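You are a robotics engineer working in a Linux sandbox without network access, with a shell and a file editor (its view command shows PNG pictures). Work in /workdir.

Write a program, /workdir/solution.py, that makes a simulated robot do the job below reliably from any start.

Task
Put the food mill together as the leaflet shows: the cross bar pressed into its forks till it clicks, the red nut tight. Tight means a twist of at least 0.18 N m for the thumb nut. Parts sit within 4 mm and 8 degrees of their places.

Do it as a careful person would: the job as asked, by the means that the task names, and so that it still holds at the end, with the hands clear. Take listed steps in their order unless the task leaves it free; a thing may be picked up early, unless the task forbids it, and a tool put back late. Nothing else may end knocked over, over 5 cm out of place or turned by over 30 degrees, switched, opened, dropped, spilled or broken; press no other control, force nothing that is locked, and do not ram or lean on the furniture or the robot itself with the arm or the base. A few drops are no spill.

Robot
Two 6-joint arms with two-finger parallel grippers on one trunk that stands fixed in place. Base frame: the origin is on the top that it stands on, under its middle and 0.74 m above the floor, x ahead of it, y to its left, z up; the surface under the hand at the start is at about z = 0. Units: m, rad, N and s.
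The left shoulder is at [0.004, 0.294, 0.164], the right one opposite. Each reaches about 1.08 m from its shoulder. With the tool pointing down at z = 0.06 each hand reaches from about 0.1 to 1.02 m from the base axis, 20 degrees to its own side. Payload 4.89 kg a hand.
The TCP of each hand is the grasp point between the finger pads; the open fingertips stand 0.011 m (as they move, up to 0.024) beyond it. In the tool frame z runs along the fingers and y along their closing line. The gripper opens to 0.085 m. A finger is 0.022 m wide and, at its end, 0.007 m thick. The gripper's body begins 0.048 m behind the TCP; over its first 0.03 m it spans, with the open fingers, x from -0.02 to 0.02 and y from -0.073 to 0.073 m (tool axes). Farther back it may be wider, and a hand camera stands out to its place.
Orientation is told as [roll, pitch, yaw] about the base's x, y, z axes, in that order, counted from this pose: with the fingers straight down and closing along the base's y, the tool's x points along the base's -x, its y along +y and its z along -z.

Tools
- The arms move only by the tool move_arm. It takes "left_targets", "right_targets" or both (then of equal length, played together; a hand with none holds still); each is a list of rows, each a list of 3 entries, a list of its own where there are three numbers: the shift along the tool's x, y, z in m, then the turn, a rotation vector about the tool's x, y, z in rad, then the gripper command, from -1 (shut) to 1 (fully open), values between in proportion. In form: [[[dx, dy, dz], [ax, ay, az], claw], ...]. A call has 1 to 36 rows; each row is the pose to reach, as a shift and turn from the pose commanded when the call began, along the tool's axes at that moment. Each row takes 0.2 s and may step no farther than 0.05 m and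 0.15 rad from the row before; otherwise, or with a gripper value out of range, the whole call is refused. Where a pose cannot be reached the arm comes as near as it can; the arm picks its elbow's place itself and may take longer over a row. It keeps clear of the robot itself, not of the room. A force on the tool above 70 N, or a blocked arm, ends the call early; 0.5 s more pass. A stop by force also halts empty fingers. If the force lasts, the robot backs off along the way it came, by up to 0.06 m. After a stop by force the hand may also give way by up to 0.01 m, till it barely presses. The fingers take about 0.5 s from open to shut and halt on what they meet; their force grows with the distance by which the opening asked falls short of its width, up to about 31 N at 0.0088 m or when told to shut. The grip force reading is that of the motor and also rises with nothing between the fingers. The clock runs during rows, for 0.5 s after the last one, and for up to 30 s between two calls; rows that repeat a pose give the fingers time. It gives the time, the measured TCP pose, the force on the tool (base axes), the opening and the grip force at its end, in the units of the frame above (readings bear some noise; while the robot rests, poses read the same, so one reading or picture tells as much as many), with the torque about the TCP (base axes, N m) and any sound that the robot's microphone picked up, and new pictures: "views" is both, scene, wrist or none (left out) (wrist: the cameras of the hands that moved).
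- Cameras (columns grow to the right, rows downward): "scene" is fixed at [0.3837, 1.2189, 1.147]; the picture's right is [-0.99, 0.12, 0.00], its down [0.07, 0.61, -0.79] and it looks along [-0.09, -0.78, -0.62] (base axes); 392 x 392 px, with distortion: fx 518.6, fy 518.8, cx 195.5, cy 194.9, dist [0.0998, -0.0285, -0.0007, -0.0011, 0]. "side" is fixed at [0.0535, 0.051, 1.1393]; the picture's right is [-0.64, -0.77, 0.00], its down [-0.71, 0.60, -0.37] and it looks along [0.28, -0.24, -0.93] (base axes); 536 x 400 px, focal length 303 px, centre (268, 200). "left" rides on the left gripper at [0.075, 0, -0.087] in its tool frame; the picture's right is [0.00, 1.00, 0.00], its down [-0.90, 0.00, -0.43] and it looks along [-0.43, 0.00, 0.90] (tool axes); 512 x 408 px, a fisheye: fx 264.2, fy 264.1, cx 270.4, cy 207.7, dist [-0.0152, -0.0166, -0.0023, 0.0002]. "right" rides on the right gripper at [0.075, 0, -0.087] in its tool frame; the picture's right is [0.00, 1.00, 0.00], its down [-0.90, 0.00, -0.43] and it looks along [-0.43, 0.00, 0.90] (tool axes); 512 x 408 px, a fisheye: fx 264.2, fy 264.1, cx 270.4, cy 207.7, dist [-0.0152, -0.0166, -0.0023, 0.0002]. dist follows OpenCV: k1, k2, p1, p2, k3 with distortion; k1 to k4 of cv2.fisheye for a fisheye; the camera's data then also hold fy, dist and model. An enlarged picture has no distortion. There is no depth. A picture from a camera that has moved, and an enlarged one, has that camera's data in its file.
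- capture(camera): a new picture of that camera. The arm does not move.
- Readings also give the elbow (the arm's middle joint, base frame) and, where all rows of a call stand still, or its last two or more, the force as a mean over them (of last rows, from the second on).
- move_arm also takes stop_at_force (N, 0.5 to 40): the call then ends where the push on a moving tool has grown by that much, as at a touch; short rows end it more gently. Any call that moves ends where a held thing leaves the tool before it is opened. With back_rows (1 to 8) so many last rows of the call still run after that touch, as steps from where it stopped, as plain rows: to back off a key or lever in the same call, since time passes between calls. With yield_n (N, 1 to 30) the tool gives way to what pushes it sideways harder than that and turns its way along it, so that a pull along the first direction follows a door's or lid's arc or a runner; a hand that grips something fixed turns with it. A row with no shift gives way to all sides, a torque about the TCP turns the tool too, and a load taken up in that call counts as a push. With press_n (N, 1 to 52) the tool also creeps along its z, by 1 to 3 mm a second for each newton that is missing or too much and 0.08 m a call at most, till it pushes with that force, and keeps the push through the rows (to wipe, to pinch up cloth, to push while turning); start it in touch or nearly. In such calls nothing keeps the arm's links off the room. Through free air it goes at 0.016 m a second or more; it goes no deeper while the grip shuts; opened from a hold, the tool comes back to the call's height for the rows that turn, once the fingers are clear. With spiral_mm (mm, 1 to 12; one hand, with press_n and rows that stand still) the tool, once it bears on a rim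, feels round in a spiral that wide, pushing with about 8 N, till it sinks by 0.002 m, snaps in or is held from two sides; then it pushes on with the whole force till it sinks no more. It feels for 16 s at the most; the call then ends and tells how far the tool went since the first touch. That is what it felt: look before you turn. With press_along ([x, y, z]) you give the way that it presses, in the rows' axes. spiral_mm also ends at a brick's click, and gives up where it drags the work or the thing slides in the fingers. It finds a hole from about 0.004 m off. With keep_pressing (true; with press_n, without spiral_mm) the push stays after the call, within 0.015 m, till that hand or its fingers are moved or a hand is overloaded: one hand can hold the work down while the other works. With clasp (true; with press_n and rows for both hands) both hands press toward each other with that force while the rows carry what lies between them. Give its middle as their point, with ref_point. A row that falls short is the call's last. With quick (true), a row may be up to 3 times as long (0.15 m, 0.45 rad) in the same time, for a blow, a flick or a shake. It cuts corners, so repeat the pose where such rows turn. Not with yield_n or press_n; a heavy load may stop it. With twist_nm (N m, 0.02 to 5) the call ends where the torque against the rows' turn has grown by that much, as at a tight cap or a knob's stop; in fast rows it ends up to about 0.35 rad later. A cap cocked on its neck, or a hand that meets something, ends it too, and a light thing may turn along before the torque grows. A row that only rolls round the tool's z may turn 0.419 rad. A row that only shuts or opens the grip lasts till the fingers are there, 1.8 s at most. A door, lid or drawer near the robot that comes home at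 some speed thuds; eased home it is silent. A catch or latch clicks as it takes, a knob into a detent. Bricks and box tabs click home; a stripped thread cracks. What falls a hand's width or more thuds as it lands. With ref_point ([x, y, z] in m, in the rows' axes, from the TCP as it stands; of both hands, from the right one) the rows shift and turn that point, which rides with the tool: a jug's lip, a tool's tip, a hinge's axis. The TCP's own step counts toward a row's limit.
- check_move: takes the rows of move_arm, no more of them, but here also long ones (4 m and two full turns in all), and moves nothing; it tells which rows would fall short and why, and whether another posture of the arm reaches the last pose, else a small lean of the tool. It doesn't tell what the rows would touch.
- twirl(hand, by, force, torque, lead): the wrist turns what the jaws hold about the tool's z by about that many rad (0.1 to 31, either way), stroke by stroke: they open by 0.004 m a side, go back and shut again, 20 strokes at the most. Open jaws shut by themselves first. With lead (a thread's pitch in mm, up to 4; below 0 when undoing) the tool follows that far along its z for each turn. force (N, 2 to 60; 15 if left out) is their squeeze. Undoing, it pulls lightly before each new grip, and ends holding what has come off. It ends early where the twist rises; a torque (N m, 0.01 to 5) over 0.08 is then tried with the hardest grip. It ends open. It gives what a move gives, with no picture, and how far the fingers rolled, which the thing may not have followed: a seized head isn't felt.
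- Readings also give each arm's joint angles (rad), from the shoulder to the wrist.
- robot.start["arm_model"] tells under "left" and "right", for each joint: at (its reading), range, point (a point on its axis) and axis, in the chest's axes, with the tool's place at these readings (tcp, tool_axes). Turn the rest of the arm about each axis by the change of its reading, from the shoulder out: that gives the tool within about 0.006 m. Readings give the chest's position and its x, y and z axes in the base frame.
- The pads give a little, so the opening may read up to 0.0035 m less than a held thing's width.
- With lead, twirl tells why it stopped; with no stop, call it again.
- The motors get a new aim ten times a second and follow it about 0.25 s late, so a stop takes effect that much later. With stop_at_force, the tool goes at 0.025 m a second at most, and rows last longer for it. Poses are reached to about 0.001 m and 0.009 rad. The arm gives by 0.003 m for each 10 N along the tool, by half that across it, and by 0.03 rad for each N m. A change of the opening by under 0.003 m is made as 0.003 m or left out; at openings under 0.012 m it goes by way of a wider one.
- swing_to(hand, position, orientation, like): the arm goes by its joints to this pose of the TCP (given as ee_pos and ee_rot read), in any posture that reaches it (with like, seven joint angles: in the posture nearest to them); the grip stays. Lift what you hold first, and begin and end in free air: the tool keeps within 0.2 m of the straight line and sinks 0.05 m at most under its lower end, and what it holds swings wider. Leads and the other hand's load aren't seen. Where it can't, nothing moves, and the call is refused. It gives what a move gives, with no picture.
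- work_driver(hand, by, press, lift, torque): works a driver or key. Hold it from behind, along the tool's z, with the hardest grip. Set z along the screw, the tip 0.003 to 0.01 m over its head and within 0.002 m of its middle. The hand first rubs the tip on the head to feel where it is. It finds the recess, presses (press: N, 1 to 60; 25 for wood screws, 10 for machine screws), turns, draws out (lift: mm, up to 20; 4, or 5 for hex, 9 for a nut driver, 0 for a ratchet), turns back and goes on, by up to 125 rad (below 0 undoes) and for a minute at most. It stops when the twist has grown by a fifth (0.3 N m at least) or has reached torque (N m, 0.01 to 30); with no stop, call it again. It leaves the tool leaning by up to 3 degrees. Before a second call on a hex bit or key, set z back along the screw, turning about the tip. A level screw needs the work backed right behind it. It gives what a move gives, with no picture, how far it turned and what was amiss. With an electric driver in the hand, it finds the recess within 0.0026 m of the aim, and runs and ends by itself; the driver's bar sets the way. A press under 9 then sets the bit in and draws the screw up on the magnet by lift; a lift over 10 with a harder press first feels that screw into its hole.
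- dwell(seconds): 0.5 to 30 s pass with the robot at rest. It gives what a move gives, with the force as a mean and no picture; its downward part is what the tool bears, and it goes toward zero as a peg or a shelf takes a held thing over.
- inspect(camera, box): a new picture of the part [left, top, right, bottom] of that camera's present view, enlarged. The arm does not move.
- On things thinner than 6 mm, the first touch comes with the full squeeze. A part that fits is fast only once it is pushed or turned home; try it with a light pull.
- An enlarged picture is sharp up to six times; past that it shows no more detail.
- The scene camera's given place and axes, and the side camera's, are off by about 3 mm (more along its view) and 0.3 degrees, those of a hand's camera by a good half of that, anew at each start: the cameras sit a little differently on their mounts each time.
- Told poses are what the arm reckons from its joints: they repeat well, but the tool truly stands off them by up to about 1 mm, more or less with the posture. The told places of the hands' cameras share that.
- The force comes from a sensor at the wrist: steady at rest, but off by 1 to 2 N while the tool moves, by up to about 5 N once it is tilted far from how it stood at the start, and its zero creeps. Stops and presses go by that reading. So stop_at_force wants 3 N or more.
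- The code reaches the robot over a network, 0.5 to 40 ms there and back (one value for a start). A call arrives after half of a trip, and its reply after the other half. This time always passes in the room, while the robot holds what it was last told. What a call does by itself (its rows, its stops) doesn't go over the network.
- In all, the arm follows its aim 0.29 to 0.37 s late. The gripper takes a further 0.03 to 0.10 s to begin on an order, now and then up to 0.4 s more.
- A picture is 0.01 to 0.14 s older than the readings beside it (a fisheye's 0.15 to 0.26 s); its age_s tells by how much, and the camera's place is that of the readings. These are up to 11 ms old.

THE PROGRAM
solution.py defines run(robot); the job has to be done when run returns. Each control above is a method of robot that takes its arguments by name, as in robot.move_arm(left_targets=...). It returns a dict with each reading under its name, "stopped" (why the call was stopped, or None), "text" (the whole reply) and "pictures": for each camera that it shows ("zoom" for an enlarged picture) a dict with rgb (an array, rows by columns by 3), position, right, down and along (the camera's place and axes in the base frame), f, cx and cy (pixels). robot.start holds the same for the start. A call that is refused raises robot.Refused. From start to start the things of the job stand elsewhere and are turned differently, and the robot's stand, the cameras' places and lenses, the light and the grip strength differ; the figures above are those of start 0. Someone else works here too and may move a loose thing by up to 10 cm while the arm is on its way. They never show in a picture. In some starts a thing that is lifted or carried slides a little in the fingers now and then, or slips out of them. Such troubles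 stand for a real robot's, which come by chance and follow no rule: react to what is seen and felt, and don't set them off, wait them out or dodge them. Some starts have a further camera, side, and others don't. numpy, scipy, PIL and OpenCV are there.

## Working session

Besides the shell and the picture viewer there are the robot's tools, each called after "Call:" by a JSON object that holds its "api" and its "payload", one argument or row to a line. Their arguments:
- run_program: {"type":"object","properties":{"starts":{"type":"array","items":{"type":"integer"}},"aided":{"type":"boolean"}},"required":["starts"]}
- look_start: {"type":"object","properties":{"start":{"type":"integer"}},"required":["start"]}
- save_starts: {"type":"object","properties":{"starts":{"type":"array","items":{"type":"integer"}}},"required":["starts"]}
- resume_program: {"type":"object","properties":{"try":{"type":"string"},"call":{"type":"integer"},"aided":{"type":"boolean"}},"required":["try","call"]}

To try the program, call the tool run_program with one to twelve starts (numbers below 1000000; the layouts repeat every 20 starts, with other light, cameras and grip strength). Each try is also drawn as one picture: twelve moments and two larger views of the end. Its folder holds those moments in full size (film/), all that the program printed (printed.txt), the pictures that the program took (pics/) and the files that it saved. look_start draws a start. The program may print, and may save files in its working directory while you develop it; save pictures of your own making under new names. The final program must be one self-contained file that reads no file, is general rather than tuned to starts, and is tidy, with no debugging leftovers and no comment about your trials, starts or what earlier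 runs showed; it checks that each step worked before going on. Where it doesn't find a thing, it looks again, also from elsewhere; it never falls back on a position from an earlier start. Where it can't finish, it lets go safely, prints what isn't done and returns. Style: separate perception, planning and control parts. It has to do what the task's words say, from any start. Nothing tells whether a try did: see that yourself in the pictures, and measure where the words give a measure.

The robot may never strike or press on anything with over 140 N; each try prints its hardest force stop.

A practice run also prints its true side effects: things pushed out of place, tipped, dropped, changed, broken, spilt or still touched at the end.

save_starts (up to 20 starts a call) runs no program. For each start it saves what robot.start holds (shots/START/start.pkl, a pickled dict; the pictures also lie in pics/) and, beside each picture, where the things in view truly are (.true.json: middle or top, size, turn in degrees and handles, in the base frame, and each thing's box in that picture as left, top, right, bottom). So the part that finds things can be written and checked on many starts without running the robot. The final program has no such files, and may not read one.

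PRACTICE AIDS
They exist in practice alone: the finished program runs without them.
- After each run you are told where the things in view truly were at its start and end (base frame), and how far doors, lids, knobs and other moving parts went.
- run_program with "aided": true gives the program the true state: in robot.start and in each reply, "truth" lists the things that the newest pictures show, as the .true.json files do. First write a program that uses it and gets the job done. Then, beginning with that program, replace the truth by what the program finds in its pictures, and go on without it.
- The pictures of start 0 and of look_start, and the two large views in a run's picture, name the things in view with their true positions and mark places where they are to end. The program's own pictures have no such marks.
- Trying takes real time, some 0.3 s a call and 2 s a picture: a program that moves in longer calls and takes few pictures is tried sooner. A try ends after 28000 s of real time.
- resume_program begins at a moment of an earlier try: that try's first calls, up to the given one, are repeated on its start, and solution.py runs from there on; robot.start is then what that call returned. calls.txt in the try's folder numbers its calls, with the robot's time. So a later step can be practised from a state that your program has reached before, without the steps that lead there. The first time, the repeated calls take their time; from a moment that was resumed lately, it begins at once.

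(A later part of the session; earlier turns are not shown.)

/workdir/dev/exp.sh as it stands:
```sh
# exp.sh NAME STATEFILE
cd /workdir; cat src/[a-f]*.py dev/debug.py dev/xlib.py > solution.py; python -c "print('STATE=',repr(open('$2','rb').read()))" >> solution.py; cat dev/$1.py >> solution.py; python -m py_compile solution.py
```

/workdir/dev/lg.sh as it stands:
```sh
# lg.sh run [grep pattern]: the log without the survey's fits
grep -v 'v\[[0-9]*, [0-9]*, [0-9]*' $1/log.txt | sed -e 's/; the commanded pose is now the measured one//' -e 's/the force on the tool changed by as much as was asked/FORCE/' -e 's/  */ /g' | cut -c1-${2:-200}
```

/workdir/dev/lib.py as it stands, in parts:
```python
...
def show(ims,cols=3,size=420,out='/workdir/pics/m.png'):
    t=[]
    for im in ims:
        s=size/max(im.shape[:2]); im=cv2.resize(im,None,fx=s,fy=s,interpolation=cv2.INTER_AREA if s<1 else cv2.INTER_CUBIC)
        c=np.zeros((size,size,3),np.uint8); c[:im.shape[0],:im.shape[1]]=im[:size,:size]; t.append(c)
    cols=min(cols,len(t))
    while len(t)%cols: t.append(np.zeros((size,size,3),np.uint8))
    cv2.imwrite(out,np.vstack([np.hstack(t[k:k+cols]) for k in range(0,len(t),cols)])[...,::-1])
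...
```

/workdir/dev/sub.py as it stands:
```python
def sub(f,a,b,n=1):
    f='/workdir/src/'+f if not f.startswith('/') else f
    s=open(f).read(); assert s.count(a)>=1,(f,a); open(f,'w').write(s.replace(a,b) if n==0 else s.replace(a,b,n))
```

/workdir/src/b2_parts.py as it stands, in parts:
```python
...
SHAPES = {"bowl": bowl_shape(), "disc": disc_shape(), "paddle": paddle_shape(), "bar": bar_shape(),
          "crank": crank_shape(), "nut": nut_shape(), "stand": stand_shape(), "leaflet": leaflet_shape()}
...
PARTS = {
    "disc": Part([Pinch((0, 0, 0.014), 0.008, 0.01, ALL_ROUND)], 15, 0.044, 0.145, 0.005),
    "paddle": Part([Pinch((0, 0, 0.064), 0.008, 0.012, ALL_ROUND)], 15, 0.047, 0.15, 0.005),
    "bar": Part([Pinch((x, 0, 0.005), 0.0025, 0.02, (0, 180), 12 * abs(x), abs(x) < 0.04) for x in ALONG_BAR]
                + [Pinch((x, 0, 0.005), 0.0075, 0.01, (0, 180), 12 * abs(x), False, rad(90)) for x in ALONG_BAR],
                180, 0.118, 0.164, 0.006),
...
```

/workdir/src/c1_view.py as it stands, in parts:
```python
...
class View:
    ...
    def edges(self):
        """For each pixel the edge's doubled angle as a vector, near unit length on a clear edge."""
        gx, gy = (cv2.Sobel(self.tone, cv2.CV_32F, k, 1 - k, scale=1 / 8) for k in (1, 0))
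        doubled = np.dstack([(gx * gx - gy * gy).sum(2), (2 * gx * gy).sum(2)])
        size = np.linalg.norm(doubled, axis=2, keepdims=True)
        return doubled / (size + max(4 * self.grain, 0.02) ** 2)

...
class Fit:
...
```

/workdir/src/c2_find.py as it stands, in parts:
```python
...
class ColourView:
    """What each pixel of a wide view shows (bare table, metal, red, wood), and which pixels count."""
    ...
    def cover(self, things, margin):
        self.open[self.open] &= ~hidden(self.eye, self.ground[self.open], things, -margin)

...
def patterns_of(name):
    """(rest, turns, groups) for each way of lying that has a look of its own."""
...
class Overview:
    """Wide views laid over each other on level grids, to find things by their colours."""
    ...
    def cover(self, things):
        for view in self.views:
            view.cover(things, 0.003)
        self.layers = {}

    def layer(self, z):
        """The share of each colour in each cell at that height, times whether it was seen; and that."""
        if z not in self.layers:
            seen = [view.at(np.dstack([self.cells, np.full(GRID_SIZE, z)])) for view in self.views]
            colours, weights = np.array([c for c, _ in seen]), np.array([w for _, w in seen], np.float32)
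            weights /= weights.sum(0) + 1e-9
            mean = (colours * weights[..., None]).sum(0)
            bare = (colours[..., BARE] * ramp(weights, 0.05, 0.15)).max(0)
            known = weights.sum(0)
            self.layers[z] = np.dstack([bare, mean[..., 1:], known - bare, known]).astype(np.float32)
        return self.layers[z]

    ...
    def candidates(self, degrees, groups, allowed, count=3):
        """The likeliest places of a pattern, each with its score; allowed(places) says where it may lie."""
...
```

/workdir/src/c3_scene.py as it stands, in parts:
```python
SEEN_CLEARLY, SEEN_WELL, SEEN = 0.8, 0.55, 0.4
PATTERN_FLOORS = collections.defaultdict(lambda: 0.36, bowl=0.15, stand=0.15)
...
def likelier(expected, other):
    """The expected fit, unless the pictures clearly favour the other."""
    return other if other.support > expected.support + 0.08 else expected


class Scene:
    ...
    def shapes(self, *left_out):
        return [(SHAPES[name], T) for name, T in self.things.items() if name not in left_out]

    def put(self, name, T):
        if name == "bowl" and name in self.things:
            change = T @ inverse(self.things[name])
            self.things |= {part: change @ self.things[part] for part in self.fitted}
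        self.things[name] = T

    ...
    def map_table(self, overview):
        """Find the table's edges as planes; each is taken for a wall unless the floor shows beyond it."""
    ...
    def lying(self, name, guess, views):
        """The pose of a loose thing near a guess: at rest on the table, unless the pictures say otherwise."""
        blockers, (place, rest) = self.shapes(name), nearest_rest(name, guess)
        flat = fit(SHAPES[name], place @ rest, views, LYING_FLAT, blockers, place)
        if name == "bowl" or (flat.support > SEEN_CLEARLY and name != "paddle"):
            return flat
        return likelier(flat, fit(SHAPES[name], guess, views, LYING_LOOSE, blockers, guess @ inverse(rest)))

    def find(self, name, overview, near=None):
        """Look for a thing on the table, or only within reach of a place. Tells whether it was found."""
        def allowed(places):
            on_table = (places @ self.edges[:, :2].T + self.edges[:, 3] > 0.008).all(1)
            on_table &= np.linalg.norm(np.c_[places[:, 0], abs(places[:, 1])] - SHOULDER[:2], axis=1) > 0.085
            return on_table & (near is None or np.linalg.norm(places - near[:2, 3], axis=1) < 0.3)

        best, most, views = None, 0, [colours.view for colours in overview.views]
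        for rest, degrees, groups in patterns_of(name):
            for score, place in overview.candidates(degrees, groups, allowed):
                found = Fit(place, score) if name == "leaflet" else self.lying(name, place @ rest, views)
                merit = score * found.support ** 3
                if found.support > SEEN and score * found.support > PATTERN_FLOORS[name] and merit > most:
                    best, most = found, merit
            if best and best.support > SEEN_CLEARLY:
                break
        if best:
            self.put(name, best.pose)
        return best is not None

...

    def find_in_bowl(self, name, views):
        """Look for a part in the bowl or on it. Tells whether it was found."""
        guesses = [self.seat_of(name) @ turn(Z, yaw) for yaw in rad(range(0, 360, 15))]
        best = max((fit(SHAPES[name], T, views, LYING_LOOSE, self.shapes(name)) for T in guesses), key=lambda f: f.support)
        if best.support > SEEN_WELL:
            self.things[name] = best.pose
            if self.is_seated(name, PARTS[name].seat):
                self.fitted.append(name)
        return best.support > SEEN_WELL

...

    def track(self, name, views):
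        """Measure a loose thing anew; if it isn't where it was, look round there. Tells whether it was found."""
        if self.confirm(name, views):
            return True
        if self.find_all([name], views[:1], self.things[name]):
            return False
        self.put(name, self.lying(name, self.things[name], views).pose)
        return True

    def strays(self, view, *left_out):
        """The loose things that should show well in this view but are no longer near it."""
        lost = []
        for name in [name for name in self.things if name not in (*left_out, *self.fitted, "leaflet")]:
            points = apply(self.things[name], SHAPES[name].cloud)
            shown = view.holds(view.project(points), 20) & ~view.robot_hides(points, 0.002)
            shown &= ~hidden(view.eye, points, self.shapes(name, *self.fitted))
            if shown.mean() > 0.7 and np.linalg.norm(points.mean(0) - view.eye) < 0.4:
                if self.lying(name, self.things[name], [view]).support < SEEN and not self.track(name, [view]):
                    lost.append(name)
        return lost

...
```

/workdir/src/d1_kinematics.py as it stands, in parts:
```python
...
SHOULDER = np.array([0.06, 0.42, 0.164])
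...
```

View /workdir/pics/m.png

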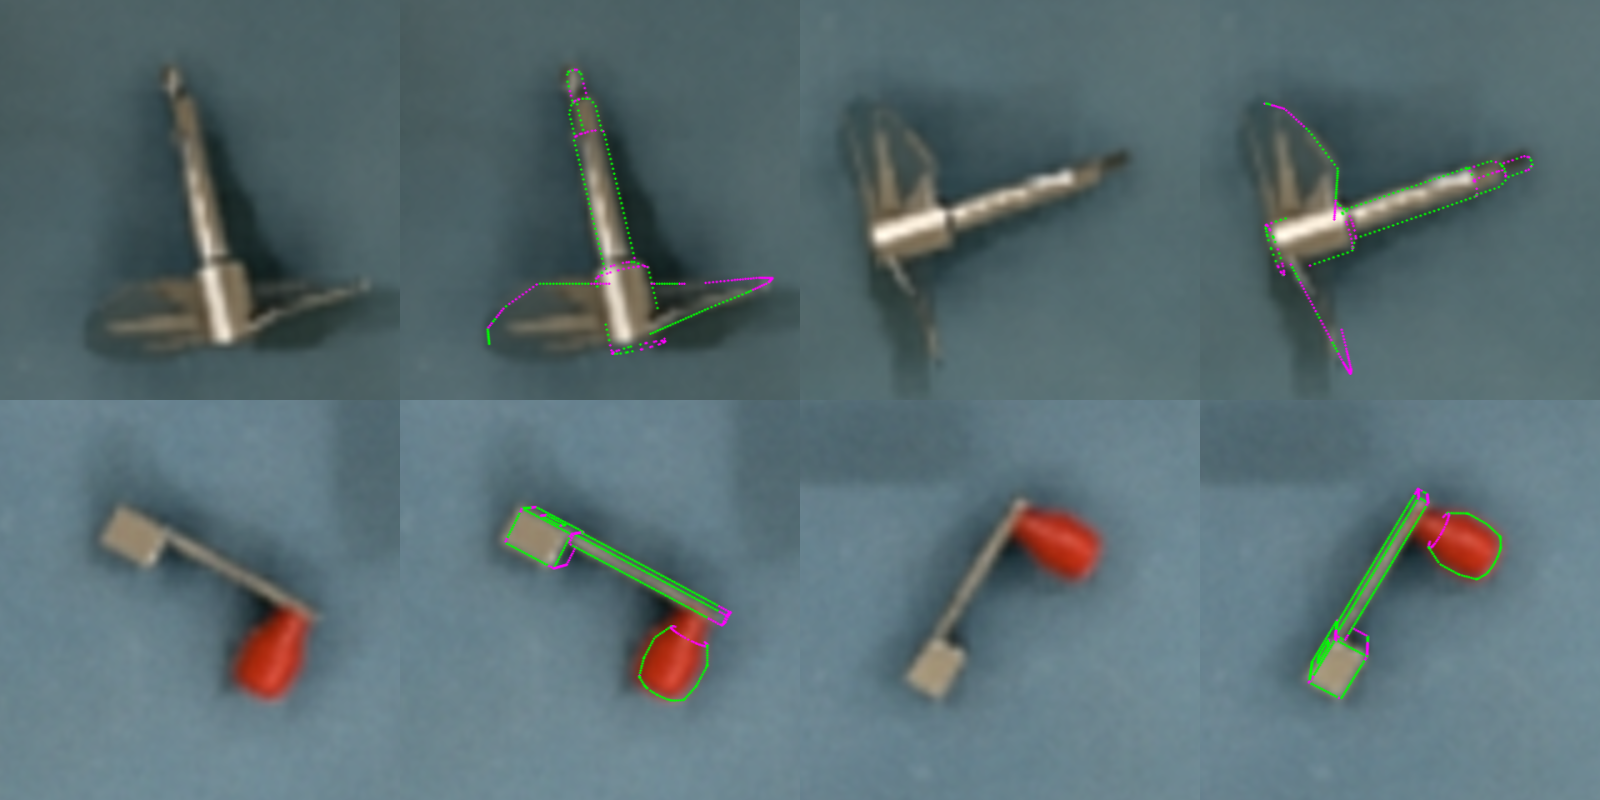

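```bash
cd /workdir; cat > /tmp/e2.py <<'E'
exec(open('/workdir/dev/sub.py').read())
sub('c2_find.py','''    def layer(self, z):
        """The share''','''    def crop(self, edges):
        """Leave out what shows beyond the table's edges."""
        for view in self.views:
            view.open &= (view.ground @ edges[:, :3].T + edges[:, 3] > 0.012).all(1)
        self.layers = {}

    def layer(self, z):
        """The share''')
s=open('src/c3_scene.py').read()
a=s.index('    def find(self, name, overview, near=None):'); b=s.index('    def find_in_bowl(')
s=s[:a]+'''    def overview(self, views, *sought):
        """The wide views, with the things covered that aren't sought."""
        overview = Overview([ColourView(view) for view in views])
        if self.edges is None:
            self.map_table(overview)
        overview.cover(self.shapes(*sought, *self.fitted * ("bowl" in sought)))
        return overview

    def find(self, name, overview, views, near=None):
        """The best fit of a thing on the table, or only within reach of a place; None where it doesn't show."""
        def allowed(places):
            on_table = (places @ self.edges[:, :2].T + self.edges[:, 3] > 0.008).all(1)
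            on_table &= np.linalg.norm(np.c_[places[:, 0], abs(places[:, 1])] - SHOULDER[:2], axis=1) > 0.085
            return on_table & (near is None or np.linalg.norm(places - near[:2, 3], axis=1) < 0.3)

        best, most = None, 0
        if name in PARTS:
            overview.crop(self.edges)
        for rest, degrees, groups in patterns_of(name):
            for score, place in overview.candidates(degrees, groups, allowed):
                found = Fit(place, score) if name == "leaflet" else self.lying(name, place @ rest, views)
                merit = score * found.support ** 3
                if found.support > SEEN and score * found.support > PATTERN_FLOORS[name] and merit > most:
                    best, most = found, merit
            if best and best.support > SEEN_CLEARLY:
                break
        return best

    def find_all(self, names, views):
        """Look for these things in wide views; returns those that are still missing."""
        overview, missing = self.overview(views, *names), []
        for name in (name for name in PATTERNS if name in names):
            found = self.find(name, overview, views)
            if found:
                self.put(name, found.pose)
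                overview.cover([(SHAPES[name], found.pose)])
            else:
                missing.append(name)
        return missing

'''+s[b:]
a=s.index('    def track(self, name, views):'); b=s.index('    def strays(')
s=s[:a]+'''    def track(self, name, views):
        """Measure a loose thing anew; unless it shows clearly, look round there too. Tells whether it was found."""
        here, found = self.lying(name, self.things[name], views), None
        if here.support < (SEEN_CLEARLY if name in PARTS else SEEN_WELL):
            found = self.find(name, self.overview(views[:1], name), views, self.things[name])
        if here.support > SEEN_WELL:
            found = likelier(here, found or here)
        if found:
            self.put(name, found.pose)
        return found is not None

'''+s[b:]
open('src/c3_scene.py','w').write(s)
E
python /tmp/e2.py; export OMP_NUM_THREADS=1; sh dev/exp.sh x_odd2 runs/030_start66/state2.pkl; (python dev/t16.py runs/030_start6[0-9] runs/030_start7* runs/029* > /tmp/t16.out 2>&1 &) ; sleep 1; echo
```

```text
(no output)
```

Call:
{"api": "resume_program", "payload": {
  "try": "032_start66",
  "call": 99
}}

```text
start 66: the program ran to its end; ended at 554 s after 140 calls; force stops 0; side effects: none; picture: runs/034_start66/film.png
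truly, at the start (base frame, m): food mill bowl middle [0.328, 0.164, 0.064], turned 3.0 degrees; sieve disc middle [0.13, -0.239, 0.014], turned 120.0 degrees; paddle middle [0.358, -0.323, 0.056], turned -29.0 degrees; mill crank middle [0.268, -0.085, 0.02], turned -145.0 degrees; cross bar middle [0.103, 0.136, 0.005], turned 104.0 degrees; thumb nut middle [0.081, -0.105, 0.008], turned -95.0 degrees; leaflet middle [0.574, 0.02, 0.133], turned -90.0 degrees; paddle stand middle [0.325, -0.227, 0.016], turned -84.0 degrees
truly, at the end (base frame, m): food mill bowl middle [0.328, 0.164, 0.064], turned 3.0 degrees; sieve disc middle [0.332, 0.12, 0.058], turned -177.0 degrees; paddle middle [0.332, 0.119, 0.103], turned 19.0 degrees; mill crank middle [0.343, 0.085, 0.148], turned -161.0 degrees; cross bar middle [0.331, 0.12, 0.121], turned -177.0 degrees; thumb nut middle [0.081, -0.105, 0.008], turned -95.0 degrees; paddle stand middle [0.325, -0.227, 0.016], turned -84.0 degrees; leaflet middle [0.574, 0.02, 0.133], turned -90.0 degrees
Done: fit the paddle.
Done: fit the bar.
Done: click the bar home.
Done: fit the crank.
```

```bash
cd /workdir; sh dev/lg.sh runs/034_start66 170 | grep -v "^c[0-9]* t[0-9]* move" | cut -c1-150 | head -120; cat /tmp/t16.out
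```

```text
 state1 after c0
> mount paddle
> survey bowl paddle
 plan paddle left move rest [ 0. -0.1] tilt 79 grip [-13.6 7.8 71.5] 0.1s
> grasp paddle left
 fit27 paddle v[6, 7] sup 0.75 p=[ 470.9 -448.8 48. ] r=[-85.3 98.5 72.8] | d p=[-2.7 1.6 -0.8] r=[ 0.1 -0.1 0.2]
 fit28 paddle v[6, 7] sup 0.76 p=[ 471. -448.8 48.1] r=[-84.9 99. 73.2] | d p=[-2.6 1.8 -0. ] r=[ 0.6 -0.4 0. ]
 fit29 paddle v[6, 7] sup 0.18 p=[ 477.5 -460. 0.2] r=[ 0. -0. 91.6] | d p=[-0.5 0.4 0.2] r=[-0. -0. 1.6]
 fit30 paddle v[6, 7] sup 0.25 p=[ 482.3 -459.6 3.4] r=[ 5.1 16.6 94. ] | d p=[-0.1 -4.3 3.4] r=[13.7 7.2 4.6]
 fit31 paddle v[6, 7] sup 0.14 p=[ 467.2 -511.5 0.2] r=[ 0. 0. 126.7] | d p=[-1.5 -2.6 0.2] r=[ 0. -0. 0.7]
 fit32 paddle v[6, 7] sup 0.38 p=[ 468.2 -510.8 -1.4] r=[ -7.2 -20.7 116.5] | d p=[-1.5 -3.9 -1.4] r=[-18.1 -2.5 -8.2]
 fit33 paddle v[6, 7] sup 0.12 p=[ 514.8 -486.9 0.1] r=[ 0. 0. 52.1] | d p=[ 6.5 -5. 0.1] r=[ 0. 0. -1.9]
 fit34 paddle v[6, 7] sup 0.34 p=[ 510. -489.8 15.3] r=[-0.9 7.5 57.6] | d p=[ 1.3 -2.9 15.3] r=[2.5 6.8 3.6]
 fit35 paddle v[6, 7] sup 0.15 p=[ 463.3 -487.5 1.3] r=[ -0. -0.1 134.6] | d p=[-5.3 0.7 1.3] r=[-0.1 -0. -3.4]
 fit36 paddle v[6, 7] sup 0.32 p=[ 458.6 -482. 10.2] r=[-13.8 -10.5 133.7] | d p=[ 1.9 -0.3 -3.8] r=[-11.6 7.2 -3.5]
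 fit37 paddle v[6, 7] sup 0.20 p=[ 474.3 -506.8 -1. ] r=[ 0.1 0. 158.5] | d p=[-2. -5.9 -1. ] r=[ 0. -0.1 -3.5]
 fit38 paddle v[6, 7] sup 0.21 p=[ 464.3 -511.5 7.2] r=[-18.4 -6.6 161.2] | d p=[ 6. 1.7 -6.8] r=[-6.6 12. 0.2]
 fit39 paddle v[6, 7] sup 0.13 p=[ 469.7 -450.9 0.2] r=[-0. -0. 83.7] | d p=[-0.8 1.3 0.2] r=[-0. 0. -0.3]
 fit40 paddle v[6, 7] sup 0.26 p=[ 469. -451.1 0.6] r=[-12.3 -13.3 97.3] | d p=[ -1.1 2. -13.4] r=[-16. -1.5 13.9]
 fit41 paddle v[6, 7] sup 0.31 p=[ 426.1 -315.8 48.7] r=[ 80.7 84.8 -30.4] | d p=[-3.7 -6. -0.2] r=[ 0.1 -0. 2. ]
 fit42 paddle v[6, 7] sup 0.24 p=[ 428.1 -327.5 59.9] r=[ 89. 84.2 -19.6] | d p=[ 2.8 -2.9 5.8] r=[10.7 3.8 1.5]
 fit43 paddle v[6, 7] sup 0.71 p=[ 470.5 -447.5 48.5] r=[-85.3 98.5 72.8] | d p=[-4.6 6.6 -0.3] r=[ 0.1 -0.1 -4. ]
 fit44 paddle v[6, 7] sup 0.72 p=[ 470.9 -448.6 48.3] r=[-84. 101.3 73.3] | d p=[-6. 7.9 -1.1] r=[ 2.3 -0.2 -5.1]
 fit45 paddle v[6, 7] sup 0.19 p=[ 444.8 -374.7 48.5] r=[ 78.4 86.5 -28.8] | d p=[-1.7 -0.6 -0.4] r=[ 0. -0. -0.2]
 fit46 paddle v[6, 7] sup 0.31 p=[ 433.9 -389.5 58. ] r=[ 78.9 92.3 -19.8] | d p=[-1.7 -9.3 4.5] r=[5.3 4.3 5.5]
 fit47 paddle v[8, 9] sup 0.82 p=[ 470.7 -448.7 48. ] r=[-85.2 98.6 72.7] | d p=[ 0.1 0.1 -0.8] r=[ 0.1 -0.1 -0.1]
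 fit48 paddle v[8, 9] sup 0.83 p=[ 470.7 -448.5 48.1] r=[-84.9 98.9 73. ] | d p=[0.4 0.2 0.1] r=[ 0.4 -0.1 -0.2]
> set_down
 fit49 paddle v[10, 11] sup 0.70 p=[458.7 550.6 34.9] r=[ 0.4 0.7 -59.7] | d p=[ 0.3 0.5 -0. ] r=[ 0. -0.7 -0.4]
 fit50 paddle v[10, 11] sup 0.67 p=[458.7 551. 36.7] r=[ -0.5 0.1 -59.4] | d p=[ 1.7 0.5 -2. ] r=[ 0.4 0.4 -0.4]
 state2 after c40
> mount paddle
 plan paddle left fit rest [ 0. -0.1] tilt 0 grip [ 0. 0. 80.] 0.3s
> grasp paddle left
 fit51 paddle v[12, 13] sup 0.88 p=[462. 552.1 -2.3] r=[ -0. 0.1 -58.3] | d p=[-0.4 2.2 -2.3] r=[-0.1 0. 1.5]
 fit52 paddle v[12, 13] sup 0.88 p=[462.1 552. -3.2] r=[ 0.1 0.3 -58.3] | d p=[-0.3 2.2 -2.3] r=[-0.3 0.1 1.4]
 fit53 paddle v[14, 15] sup 0.87 p=[462.2 552.2 -2.4] r=[ -0. 0. -58.3] | d p=[-0.1 0.2 -2.4] r=[-0. 0. -0.]
 fit54 paddle v[14, 15] sup 0.87 p=[462.2 552.2 -3.4] r=[ 0.3 0.6 -58.2] | d p=[ 0. 0.2 -1. ] r=[0. 0.5 0.1]
> insert
> aim
 fit55 paddle v[16, 17] sup 0.80 p=[326.2 138.6 164.6] r=[ -0. 0.4 -161.7] | d p=[0.5 0.8 0.1] r=[ 0.1 -0.4 0.2]
 fit56 paddle v[16, 17] sup 0.84 p=[326. 138.6 162.9] r=[ 1.3 0.6 -161.7] | d p=[-0.8 0.8 1.8] r=[0.2 0.6 0.2]
 fit57 bowl v[16] sup 0.85 p=[330.8 119.8 -1.1] r=[-0. 0. 3.3] | d p=[-0.4 0.2 -0.4] r=[ 0. -0. -0.2]
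 fit58 disc v[16, 18] sup 0.82 p=[331.8 119.5 43.6] r=[ 0.1 0.2 63.2] | d p=[ 0.2 -1.2 -0.1] r=[ 0. -0. 0.]
> sits paddle left
 fit59 bowl v[19] sup 0.86 p=[330.8 119.6 -1.3] r=[ 0. -0. 3.3] | d p=[-0. -0.1 -0.2] r=[ 0. -0. 0.]
 fit60 paddle v[19, 20] sup 0.73 p=[333.2 119.3 47. ] r=[ -0.2 -0. -161.5] | d p=[-1.2 0.6 -0. ] r=[ 0. -0.1 0.2]
 fit61 paddle v[19, 20] sup 0.75 p=[332.5 119.1 44.3] r=[ -0.2 -0.1 -161.7] | d p=[-0.5 0.6 -2.7] r=[ 0. -0.1 0. ]
## Done: fit the paddle.
 state3 after c63
> mount bar
 plan bar left fit rest [ 0. -0.1] tilt 0 grip [ 0. 0. 26.4] 0.2s
> grasp bar left
 fit62 bar v[21, 22] sup 0.99 p=[104.1 136. -1.1] r=[ 0. 0. 103.8] | d p=[ 0.8 -2.8 -1.1] r=[ 0. -0. -0.]
 fit63 bar v[23, 24] sup 0.99 p=[104.3 136. -1.2] r=[ 0. -0. 103.8] | d p=[-0. -0.1 -1.2] r=[ 0. -0. 0.]
> insert
> aim
 fit64 bar v[25, 26] sup 0.75 p=[332.2 80.3 178.6] r=[ 0.2 0. -176.5] | d p=[1. 0.8 0.1] r=[-0. -0.3 -0.1]
 fit65 bar v[25, 26] sup 0.75 p=[332.7 80.4 177.9] r=[ 0.7 0.3 -176.6] | d p=[0.6 0.8 0.8] r=[-0.2 -0.6 -0. ]
 fit66 bowl v[25] sup 0.91 p=[330.9 120.4 -1.2] r=[ 0. -0. 3.4] | d p=[0.2 0.8 0.1] r=[-0. 0. 0.]
 fit67 paddle v[25, 27] sup 0.74 p=[331.5 119.8 46.9] r=[ -0.2 -0.2 -160.6] | d p=[ 1.8 -0.2 -0.2] r=[0.1 0. 0.8]
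> sits bar left
 fit68 bowl v[28] sup 0.86 p=[331.3 120.1 -1.5] r=[-0. 0. 3.4] | d p=[ 0.4 -0.4 -0.3] r=[-0. 0. 0.]
 fit69 bar v[28, 29] sup 0.76 p=[330.5 120.2 118. ] r=[ -0.3 -0. -176.6] | d p=[ 0.4 0.2 -0. ] r=[ 0. -0.2 -0. ]
 fit70 bar v[28, 29] sup 0.82 p=[331.2 120.4 115.9] r=[ -0.3 -0.2 -176.7] | d p=[-0.3 0.1 -2.1] r=[ 0.1 -0.2 -0. ]
## Done: fit the bar.
> click_bar
> sits bar left
 fit71 bowl v[30] sup 0.84 p=[331. 120. -1.6] r=[-0. 0. 3.3] | d p=[-0.4 -0.1 -0.1] r=[-0. -0. -0.1]
 fit72 bar v[30, 31] sup 0.94 p=[330.5 119.2 117.8] r=[ -0.7 0.6 -176.5] | d p=[-0.3 0.9 -0.1] r=[-0.4 -0.3 0.2]
 fit73 bar v[30, 31] sup 0.95 p=[330.5 120.2 115.1] r=[ 0.6 0.6 -176.8] | d p=[-0.4 -0.1 -2.7] r=[-0.4 0.6 -0.1]
> sits bar left
 fit74 bowl v[32] sup 0.86 p=[331. 119.9 -1.6] r=[-0. 0. 3.3] | d p=[ 0.1 -0.1 -0.1] r=[-0. 0. 0.]
 fit75 bar v[32, 33] sup 0.76 p=[330.3 119.1 117.7] r=[ -1.2 0.8 -176.4] | d p=[ 0.2 -0. -0. ] r=[-0.2 -0.3 0.1]
 fit76 bar v[32, 33] sup 0.89 p=[330.2 120.4 113.7] r=[ 0.4 0.5 -176.7] | d p=[ 0.2 -1.3 -4.1] r=[ 0.1 0.7 -0.3]
## Done: click the bar home.
 state4 after c98
> mount crank
 plan crank left move rest [ 0. -0.1] tilt -45 grip [-17.5 -0. 31.6] 0.1s
> grasp crank left
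 fit77 crank v[34, 35] sup 0.81 p=[480.5 314.4 10. ] r=[-46.8 81. 47.5] | d p=[-1.2 -0.1 -1.2] r=[-0.1 -0. -0.4]
 fit78 crank v[36, 37] sup 0.84 p=[480.5 314.5 10.4] r=[-46.6 81.1 47.2] | d p=[ 0.3 -0. -0.8] r=[-0.1 -0. -0.3]
> set_down
 fit79 crank v[38, 39] sup 0.73 p=[501.3 349.9 34.4] r=[ 0.2 -0. -89.8] | d p=[0.5 0.7 0. ] r=[ 0.1 0.3 -0. ]
 fit80 crank v[38, 39] sup 0.71 p=[501.3 348. 34.1] r=[ -1.7 -1.7 -90.1] | d p=[0.1 0.8 1.2] r=[ 0.4 -2. 0.1]
 state5 after c118
> mount crank
 plan crank left fit rest [ 0. -0.1] tilt 0 grip [ 0. 0. 26.8] 0.3s
> grasp crank left
 fit81 crank v[40, 41] sup 0.88 p=[500. 350.9 -1.1] r=[ -0.1 0.1 -90.6] | d p=[-0.8 -0. -1.1] r=[-0.2 0. -0.2]
 fit82 crank v[42, 43] sup 0.87 p=[499.9 351. -0.9] r=[ -0.2 -0. -90.8] | d p=[-0. -0.2 -0.9] r=[-0.1 -0.1 -0.2]
> insert
> aim
 fit83 crank v[44, 45] sup 0.83 p=[339. 100.6 178.9] r=[ 0.1 0.4 -160.6] | d p=[-0.3 0.6 0. ] r=[0. 0.4 0. ]
 fit84 crank v[44, 45] sup 0.82 p=[338.9 100.7 179. ] r=[ -0.4 0.5 -160.6] | d p=[-0.2 0.6 -0.1] r=[0.3 0.5 0. ]
 fit85 bowl v[44] sup 0.86 p=[331.3 119.7 -1.4] r=[-0. 0. 3.3] | d p=[ 0.2 -0.2 0.2] r=[ 0. 0. -0.]
 fit86 paddle v[44, 46] sup 0.70 p=[332.8 120.4 46.3] r=[ 0.4 0.3 -161.8] | d p=[-1.3 -1. -0.4] r=[-0.3 0.5 -1.2]
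> sits crank left
 fit87 bowl v[47] sup 0.83 p=[331.2 119.7 -1.6] r=[-0. 0. 3.3] | d p=[-0. -0. -0.1] r=[0. 0. 0.]
 fit88 crank v[47, 48] sup 0.82 p=[332.5 119.7 131. ] r=[ 0.7 7.1 -160.9] | d p=[-0.1 0.2 -0. ] r=[-4.8 1.2 0.8]
 fit89 crank v[47, 48] sup 0.84 p=[332.4 118.9 128.9] r=[ -1.2 6.7 -161.2] | d p=[ 0.3 1. -2.1] r=[-4.8 -0.1 0.5]
## Done: fit the crank.
> free_hands
```

View /workdir/runs/034_start66/film.png

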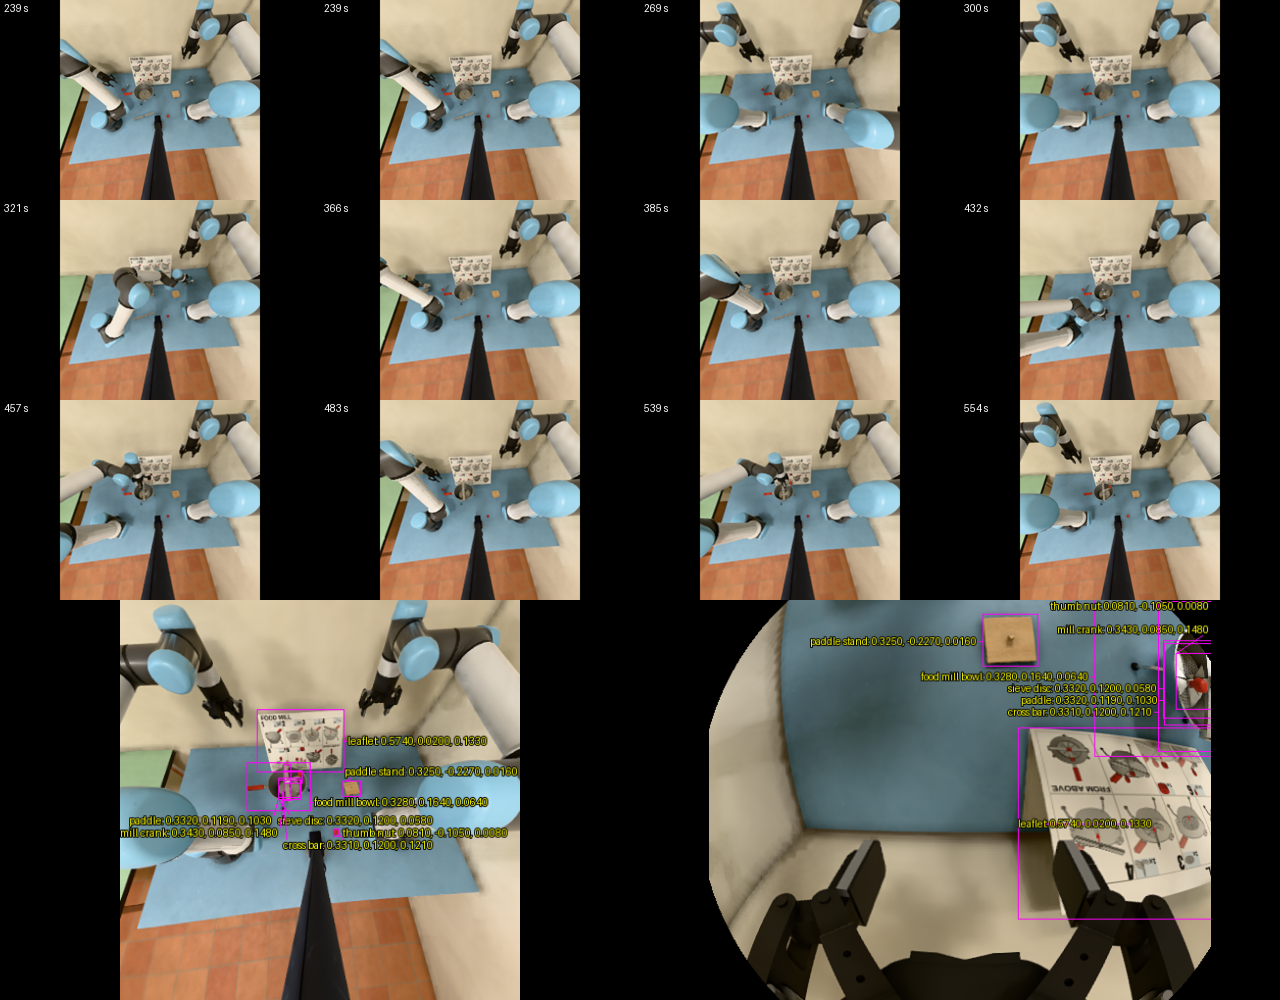

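```bash
cd /workdir; sleep 120; cat /tmp/t16.out; cat src/b1_hand.py src/d1_kinematics.py; awk 'length>120{print FILENAME":"FNR": "length}' src/*.py; python -m pyflakes --version
```

```text
# =============================================================================
# Models of the hand and the things
# =============================================================================

FULLY_OPEN = 0.085
CAMERA_PLACE, CAMERA_AXIS = np.array([0.075, 0, -0.088]), np.array([-0.4304, 0, 0.9026])


def tip_reach(opening):
    """How far the fingertips stand beyond the TCP."""
    return np.sqrt(0.057 ** 2 - (opening / 2 - 0.006) ** 2) - 0.033


@functools.lru_cache(None)
def hand_shape(opening_mm):
    """The gripper in the tool frame, as it blocks the hand camera's view."""
    opening = opening_mm / 1000
    inner, tip, knuckle = opening / 2, tip_reach(opening), -0.06 - 0.3 * opening
    pad = corners((-0.0118, 0.0118), (inner - 0.0002, inner + 0.0078), (tip - 0.04, tip + 0.001))
    back = corners((-0.01, 0.01), (inner + 0.004, inner + 0.014), (tip - 0.04, tip - 0.004))
    links = np.vstack([corners((-0.015, 0.015), (inner + 0.001, inner + 0.02), [tip - 0.036]),
                       corners((-0.021, 0.021), (inner, inner + 0.034), [tip - 0.045]),
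                       corners((-0.021, 0.021), [0.004], [-0.07]),
                       corners((-0.021, 0.021), [0.064 + 0.1 * opening], (knuckle + 0.006, knuckle - 0.01))])
    palm = corners((-0.021, 0.021), (-0.03, 0.03), (-0.1, -0.055))
    return Shape(plain=[palm] + [p * (1, s, 1) for p in (pad, back, links) for s in (1, -1)])


def hand_spheres(opening):
    """The gripper in the tool frame as rows of x, y, z and radius."""
    inner, tip, knuckle = opening / 2, tip_reach(opening), -0.064 - 0.22 * opening
    finger = [(x, inner + 0.004, tip - 0.0045, 0.0045) for x in (-0.007, 0, 0.007)]
    finger += [(x, inner + 0.0065, tip - z, 0.007) for x in (-0.005, 0.005) for z in (0.012, 0.021, 0.03)]
    finger += [(0, inner + 0.008, tip - 0.046, 0.015), (0, inner + 0.021, tip - 0.054, 0.016),
               (0, inner / 2 + 0.037, (tip - 0.054 + knuckle) / 2, 0.02), (0, 0.05 + 0.06 * opening, knuckle, 0.021)]
    body = [(0, 0, -0.075, 0.03), (-0.042, 0, -0.099, 0.028), (0.08, 0, -0.097, 0.023), (0.052, 0, -0.112, 0.012)]
    return np.vstack([body, finger, np.array(finger) * (1, -1, 1, 1)])


# =============================================================================
# Planning
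# =============================================================================

SHOULDER = np.array([0.06, 0.42, 0.164])
UPPER_ARM, FOREARM, WRIST_LINK, HAND_LENGTH = 0.425, 0.392, 0.1, 0.242
UPPER_OFFSET, FORE_OFFSET, WRIST_OFFSET = 0.138, 0.007, 0.134
JOINT_RANGE = np.array([[-2.9, 2.9], [-1.6, 1.9], [0.3, 2.75], [-1.1, 4.7], [0.3, 2.84], [-3.0, 3.0]])
MAST = [(0 * Z, 0.07 * Z, 0.047), (0.097 * Z - 0.1 * X, 0.097 * Z + 0.055 * X, 0.035), (0.1 * Z, 1.1 * Z - 0.17 * X, 0.02)]
FLANGES = [(SHOULDER * (1, sign, 0), SHOULDER * (1, sign, 0.2), 0.085) for sign in SIDES.values()]
MIRROR = {"left": np.eye(4), "right": np.diag([1.0, -1, 1, 1])}


def solve_joints(side, T, slack=0.0):
    """Joint angles (elbow up) that put the TCP at T, or None."""
    T = MIRROR[side] @ T @ MIRROR[side]
    tool_x, tool_z = T[:3, 0], T[:3, 2]
    wrist = T[:3, 3] - HAND_LENGTH * tool_z - SHOULDER
    distance = np.hypot(wrist[0], wrist[1])
    if distance < WRIST_OFFSET + 0.02:
        return None
    pan = wrap(-np.arctan2(wrist[1], wrist[0]) - np.arcsin(WRIST_OFFSET / distance))
    ahead, inward = np.array([np.cos(pan), -np.sin(pan), 0]), np.array([-np.sin(pan), -np.cos(pan), 0])
    pitch = np.arctan2(tool_z @ ahead, tool_z[2]) % (2 * np.pi) - np.pi / 2
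    link = np.sin(pitch) * ahead + np.cos(pitch) * Z
    goal = wrist - WRIST_LINK * link
    out, up = goal @ ahead, goal[2]
    cosine = (out ** 2 + up ** 2 - UPPER_ARM ** 2 - FOREARM ** 2) / (2 * UPPER_ARM * FOREARM)
    if abs(cosine) > 1:
        return None
    elbow = np.arccos(cosine)
    lift = np.arctan2(out, up) - np.arctan2(FOREARM * np.sin(elbow), UPPER_ARM + FOREARM * cosine)
    q = np.array([pan, lift, elbow, lift + elbow - pitch + np.pi / 2, np.arccos(np.clip(tool_z @ inward, -1, 1)),
                  np.arctan2(tool_x @ np.cross(tool_z, link), -tool_x @ link)])
    return q if np.all(q >= JOINT_RANGE[:, 0] - slack) and np.all(q <= JOINT_RANGE[:, 1] + slack) else None


def skeleton(side, q):
    """For rows of joint angles: the TCP poses and the links as (start, end, radius)."""
    pan, lift, elbow, bend, swing, roll = np.atleast_2d(q).T[:, :, None]
    ahead, inward = np.cos(pan) * X - np.sin(pan) * Y, -np.sin(pan) * X - np.cos(pan) * Y

    def pointing(angle):
        return np.sin(angle) * ahead + np.cos(angle) * Z

    base = SHOULDER + 0 * ahead
    knee = base + UPPER_ARM * pointing(lift)
    cuff = knee + FOREARM * pointing(lift + elbow) + FORE_OFFSET * inward
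    pitch = lift + elbow - bend + np.pi / 2
    link = pointing(pitch)
    hinge = cuff + (WRIST_OFFSET - FORE_OFFSET) * inward
    wrist = hinge + WRIST_LINK * link
    tool_z = np.sin(swing) * pointing(pitch + np.pi / 2) + np.cos(swing) * inward
    tool_x = -link * np.cos(roll) + np.sin(roll) * np.cross(tool_z, link)
    T = np.tile(np.eye(4), (len(base), 1, 1))
    T[:, :3] = np.stack([tool_x, np.cross(tool_z, tool_x), tool_z, wrist + HAND_LENGTH * tool_z], -1)
    links = [(base - 0.1 * Z, base + 0.02 * Z, 0.06),
             (base + 0.04 * inward, base + 0.158 * inward, 0.06),
             (base + UPPER_OFFSET * inward, knee + UPPER_OFFSET * inward, 0.05),
             (knee + 0.02 * inward, knee + 0.15 * inward, 0.058),
             (knee + FORE_OFFSET * inward, cuff, 0.04),
             (cuff - 0.02 * inward, hinge, 0.04),
             (hinge - 0.015 * link, wrist + 0.01 * link, 0.04),
             (wrist - 0.02 * tool_z, wrist + 0.14 * tool_z, 0.042)]
    flip = np.diag(MIRROR[side])[:3]
    return MIRROR[side] @ T @ MIRROR[side], [(a * flip, b * flip, r) for a, b, r in links]
src/c3_scene.py:121: 123
src/d1_kinematics.py:10: 123
src/d2_room.py:22: 125
src/d2_room.py:130: 122
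src/d3_plans.py:223: 131
src/d3_plans.py:240: 130
src/f_job.py:71: 122
python3.13: No module named pyflakes
```

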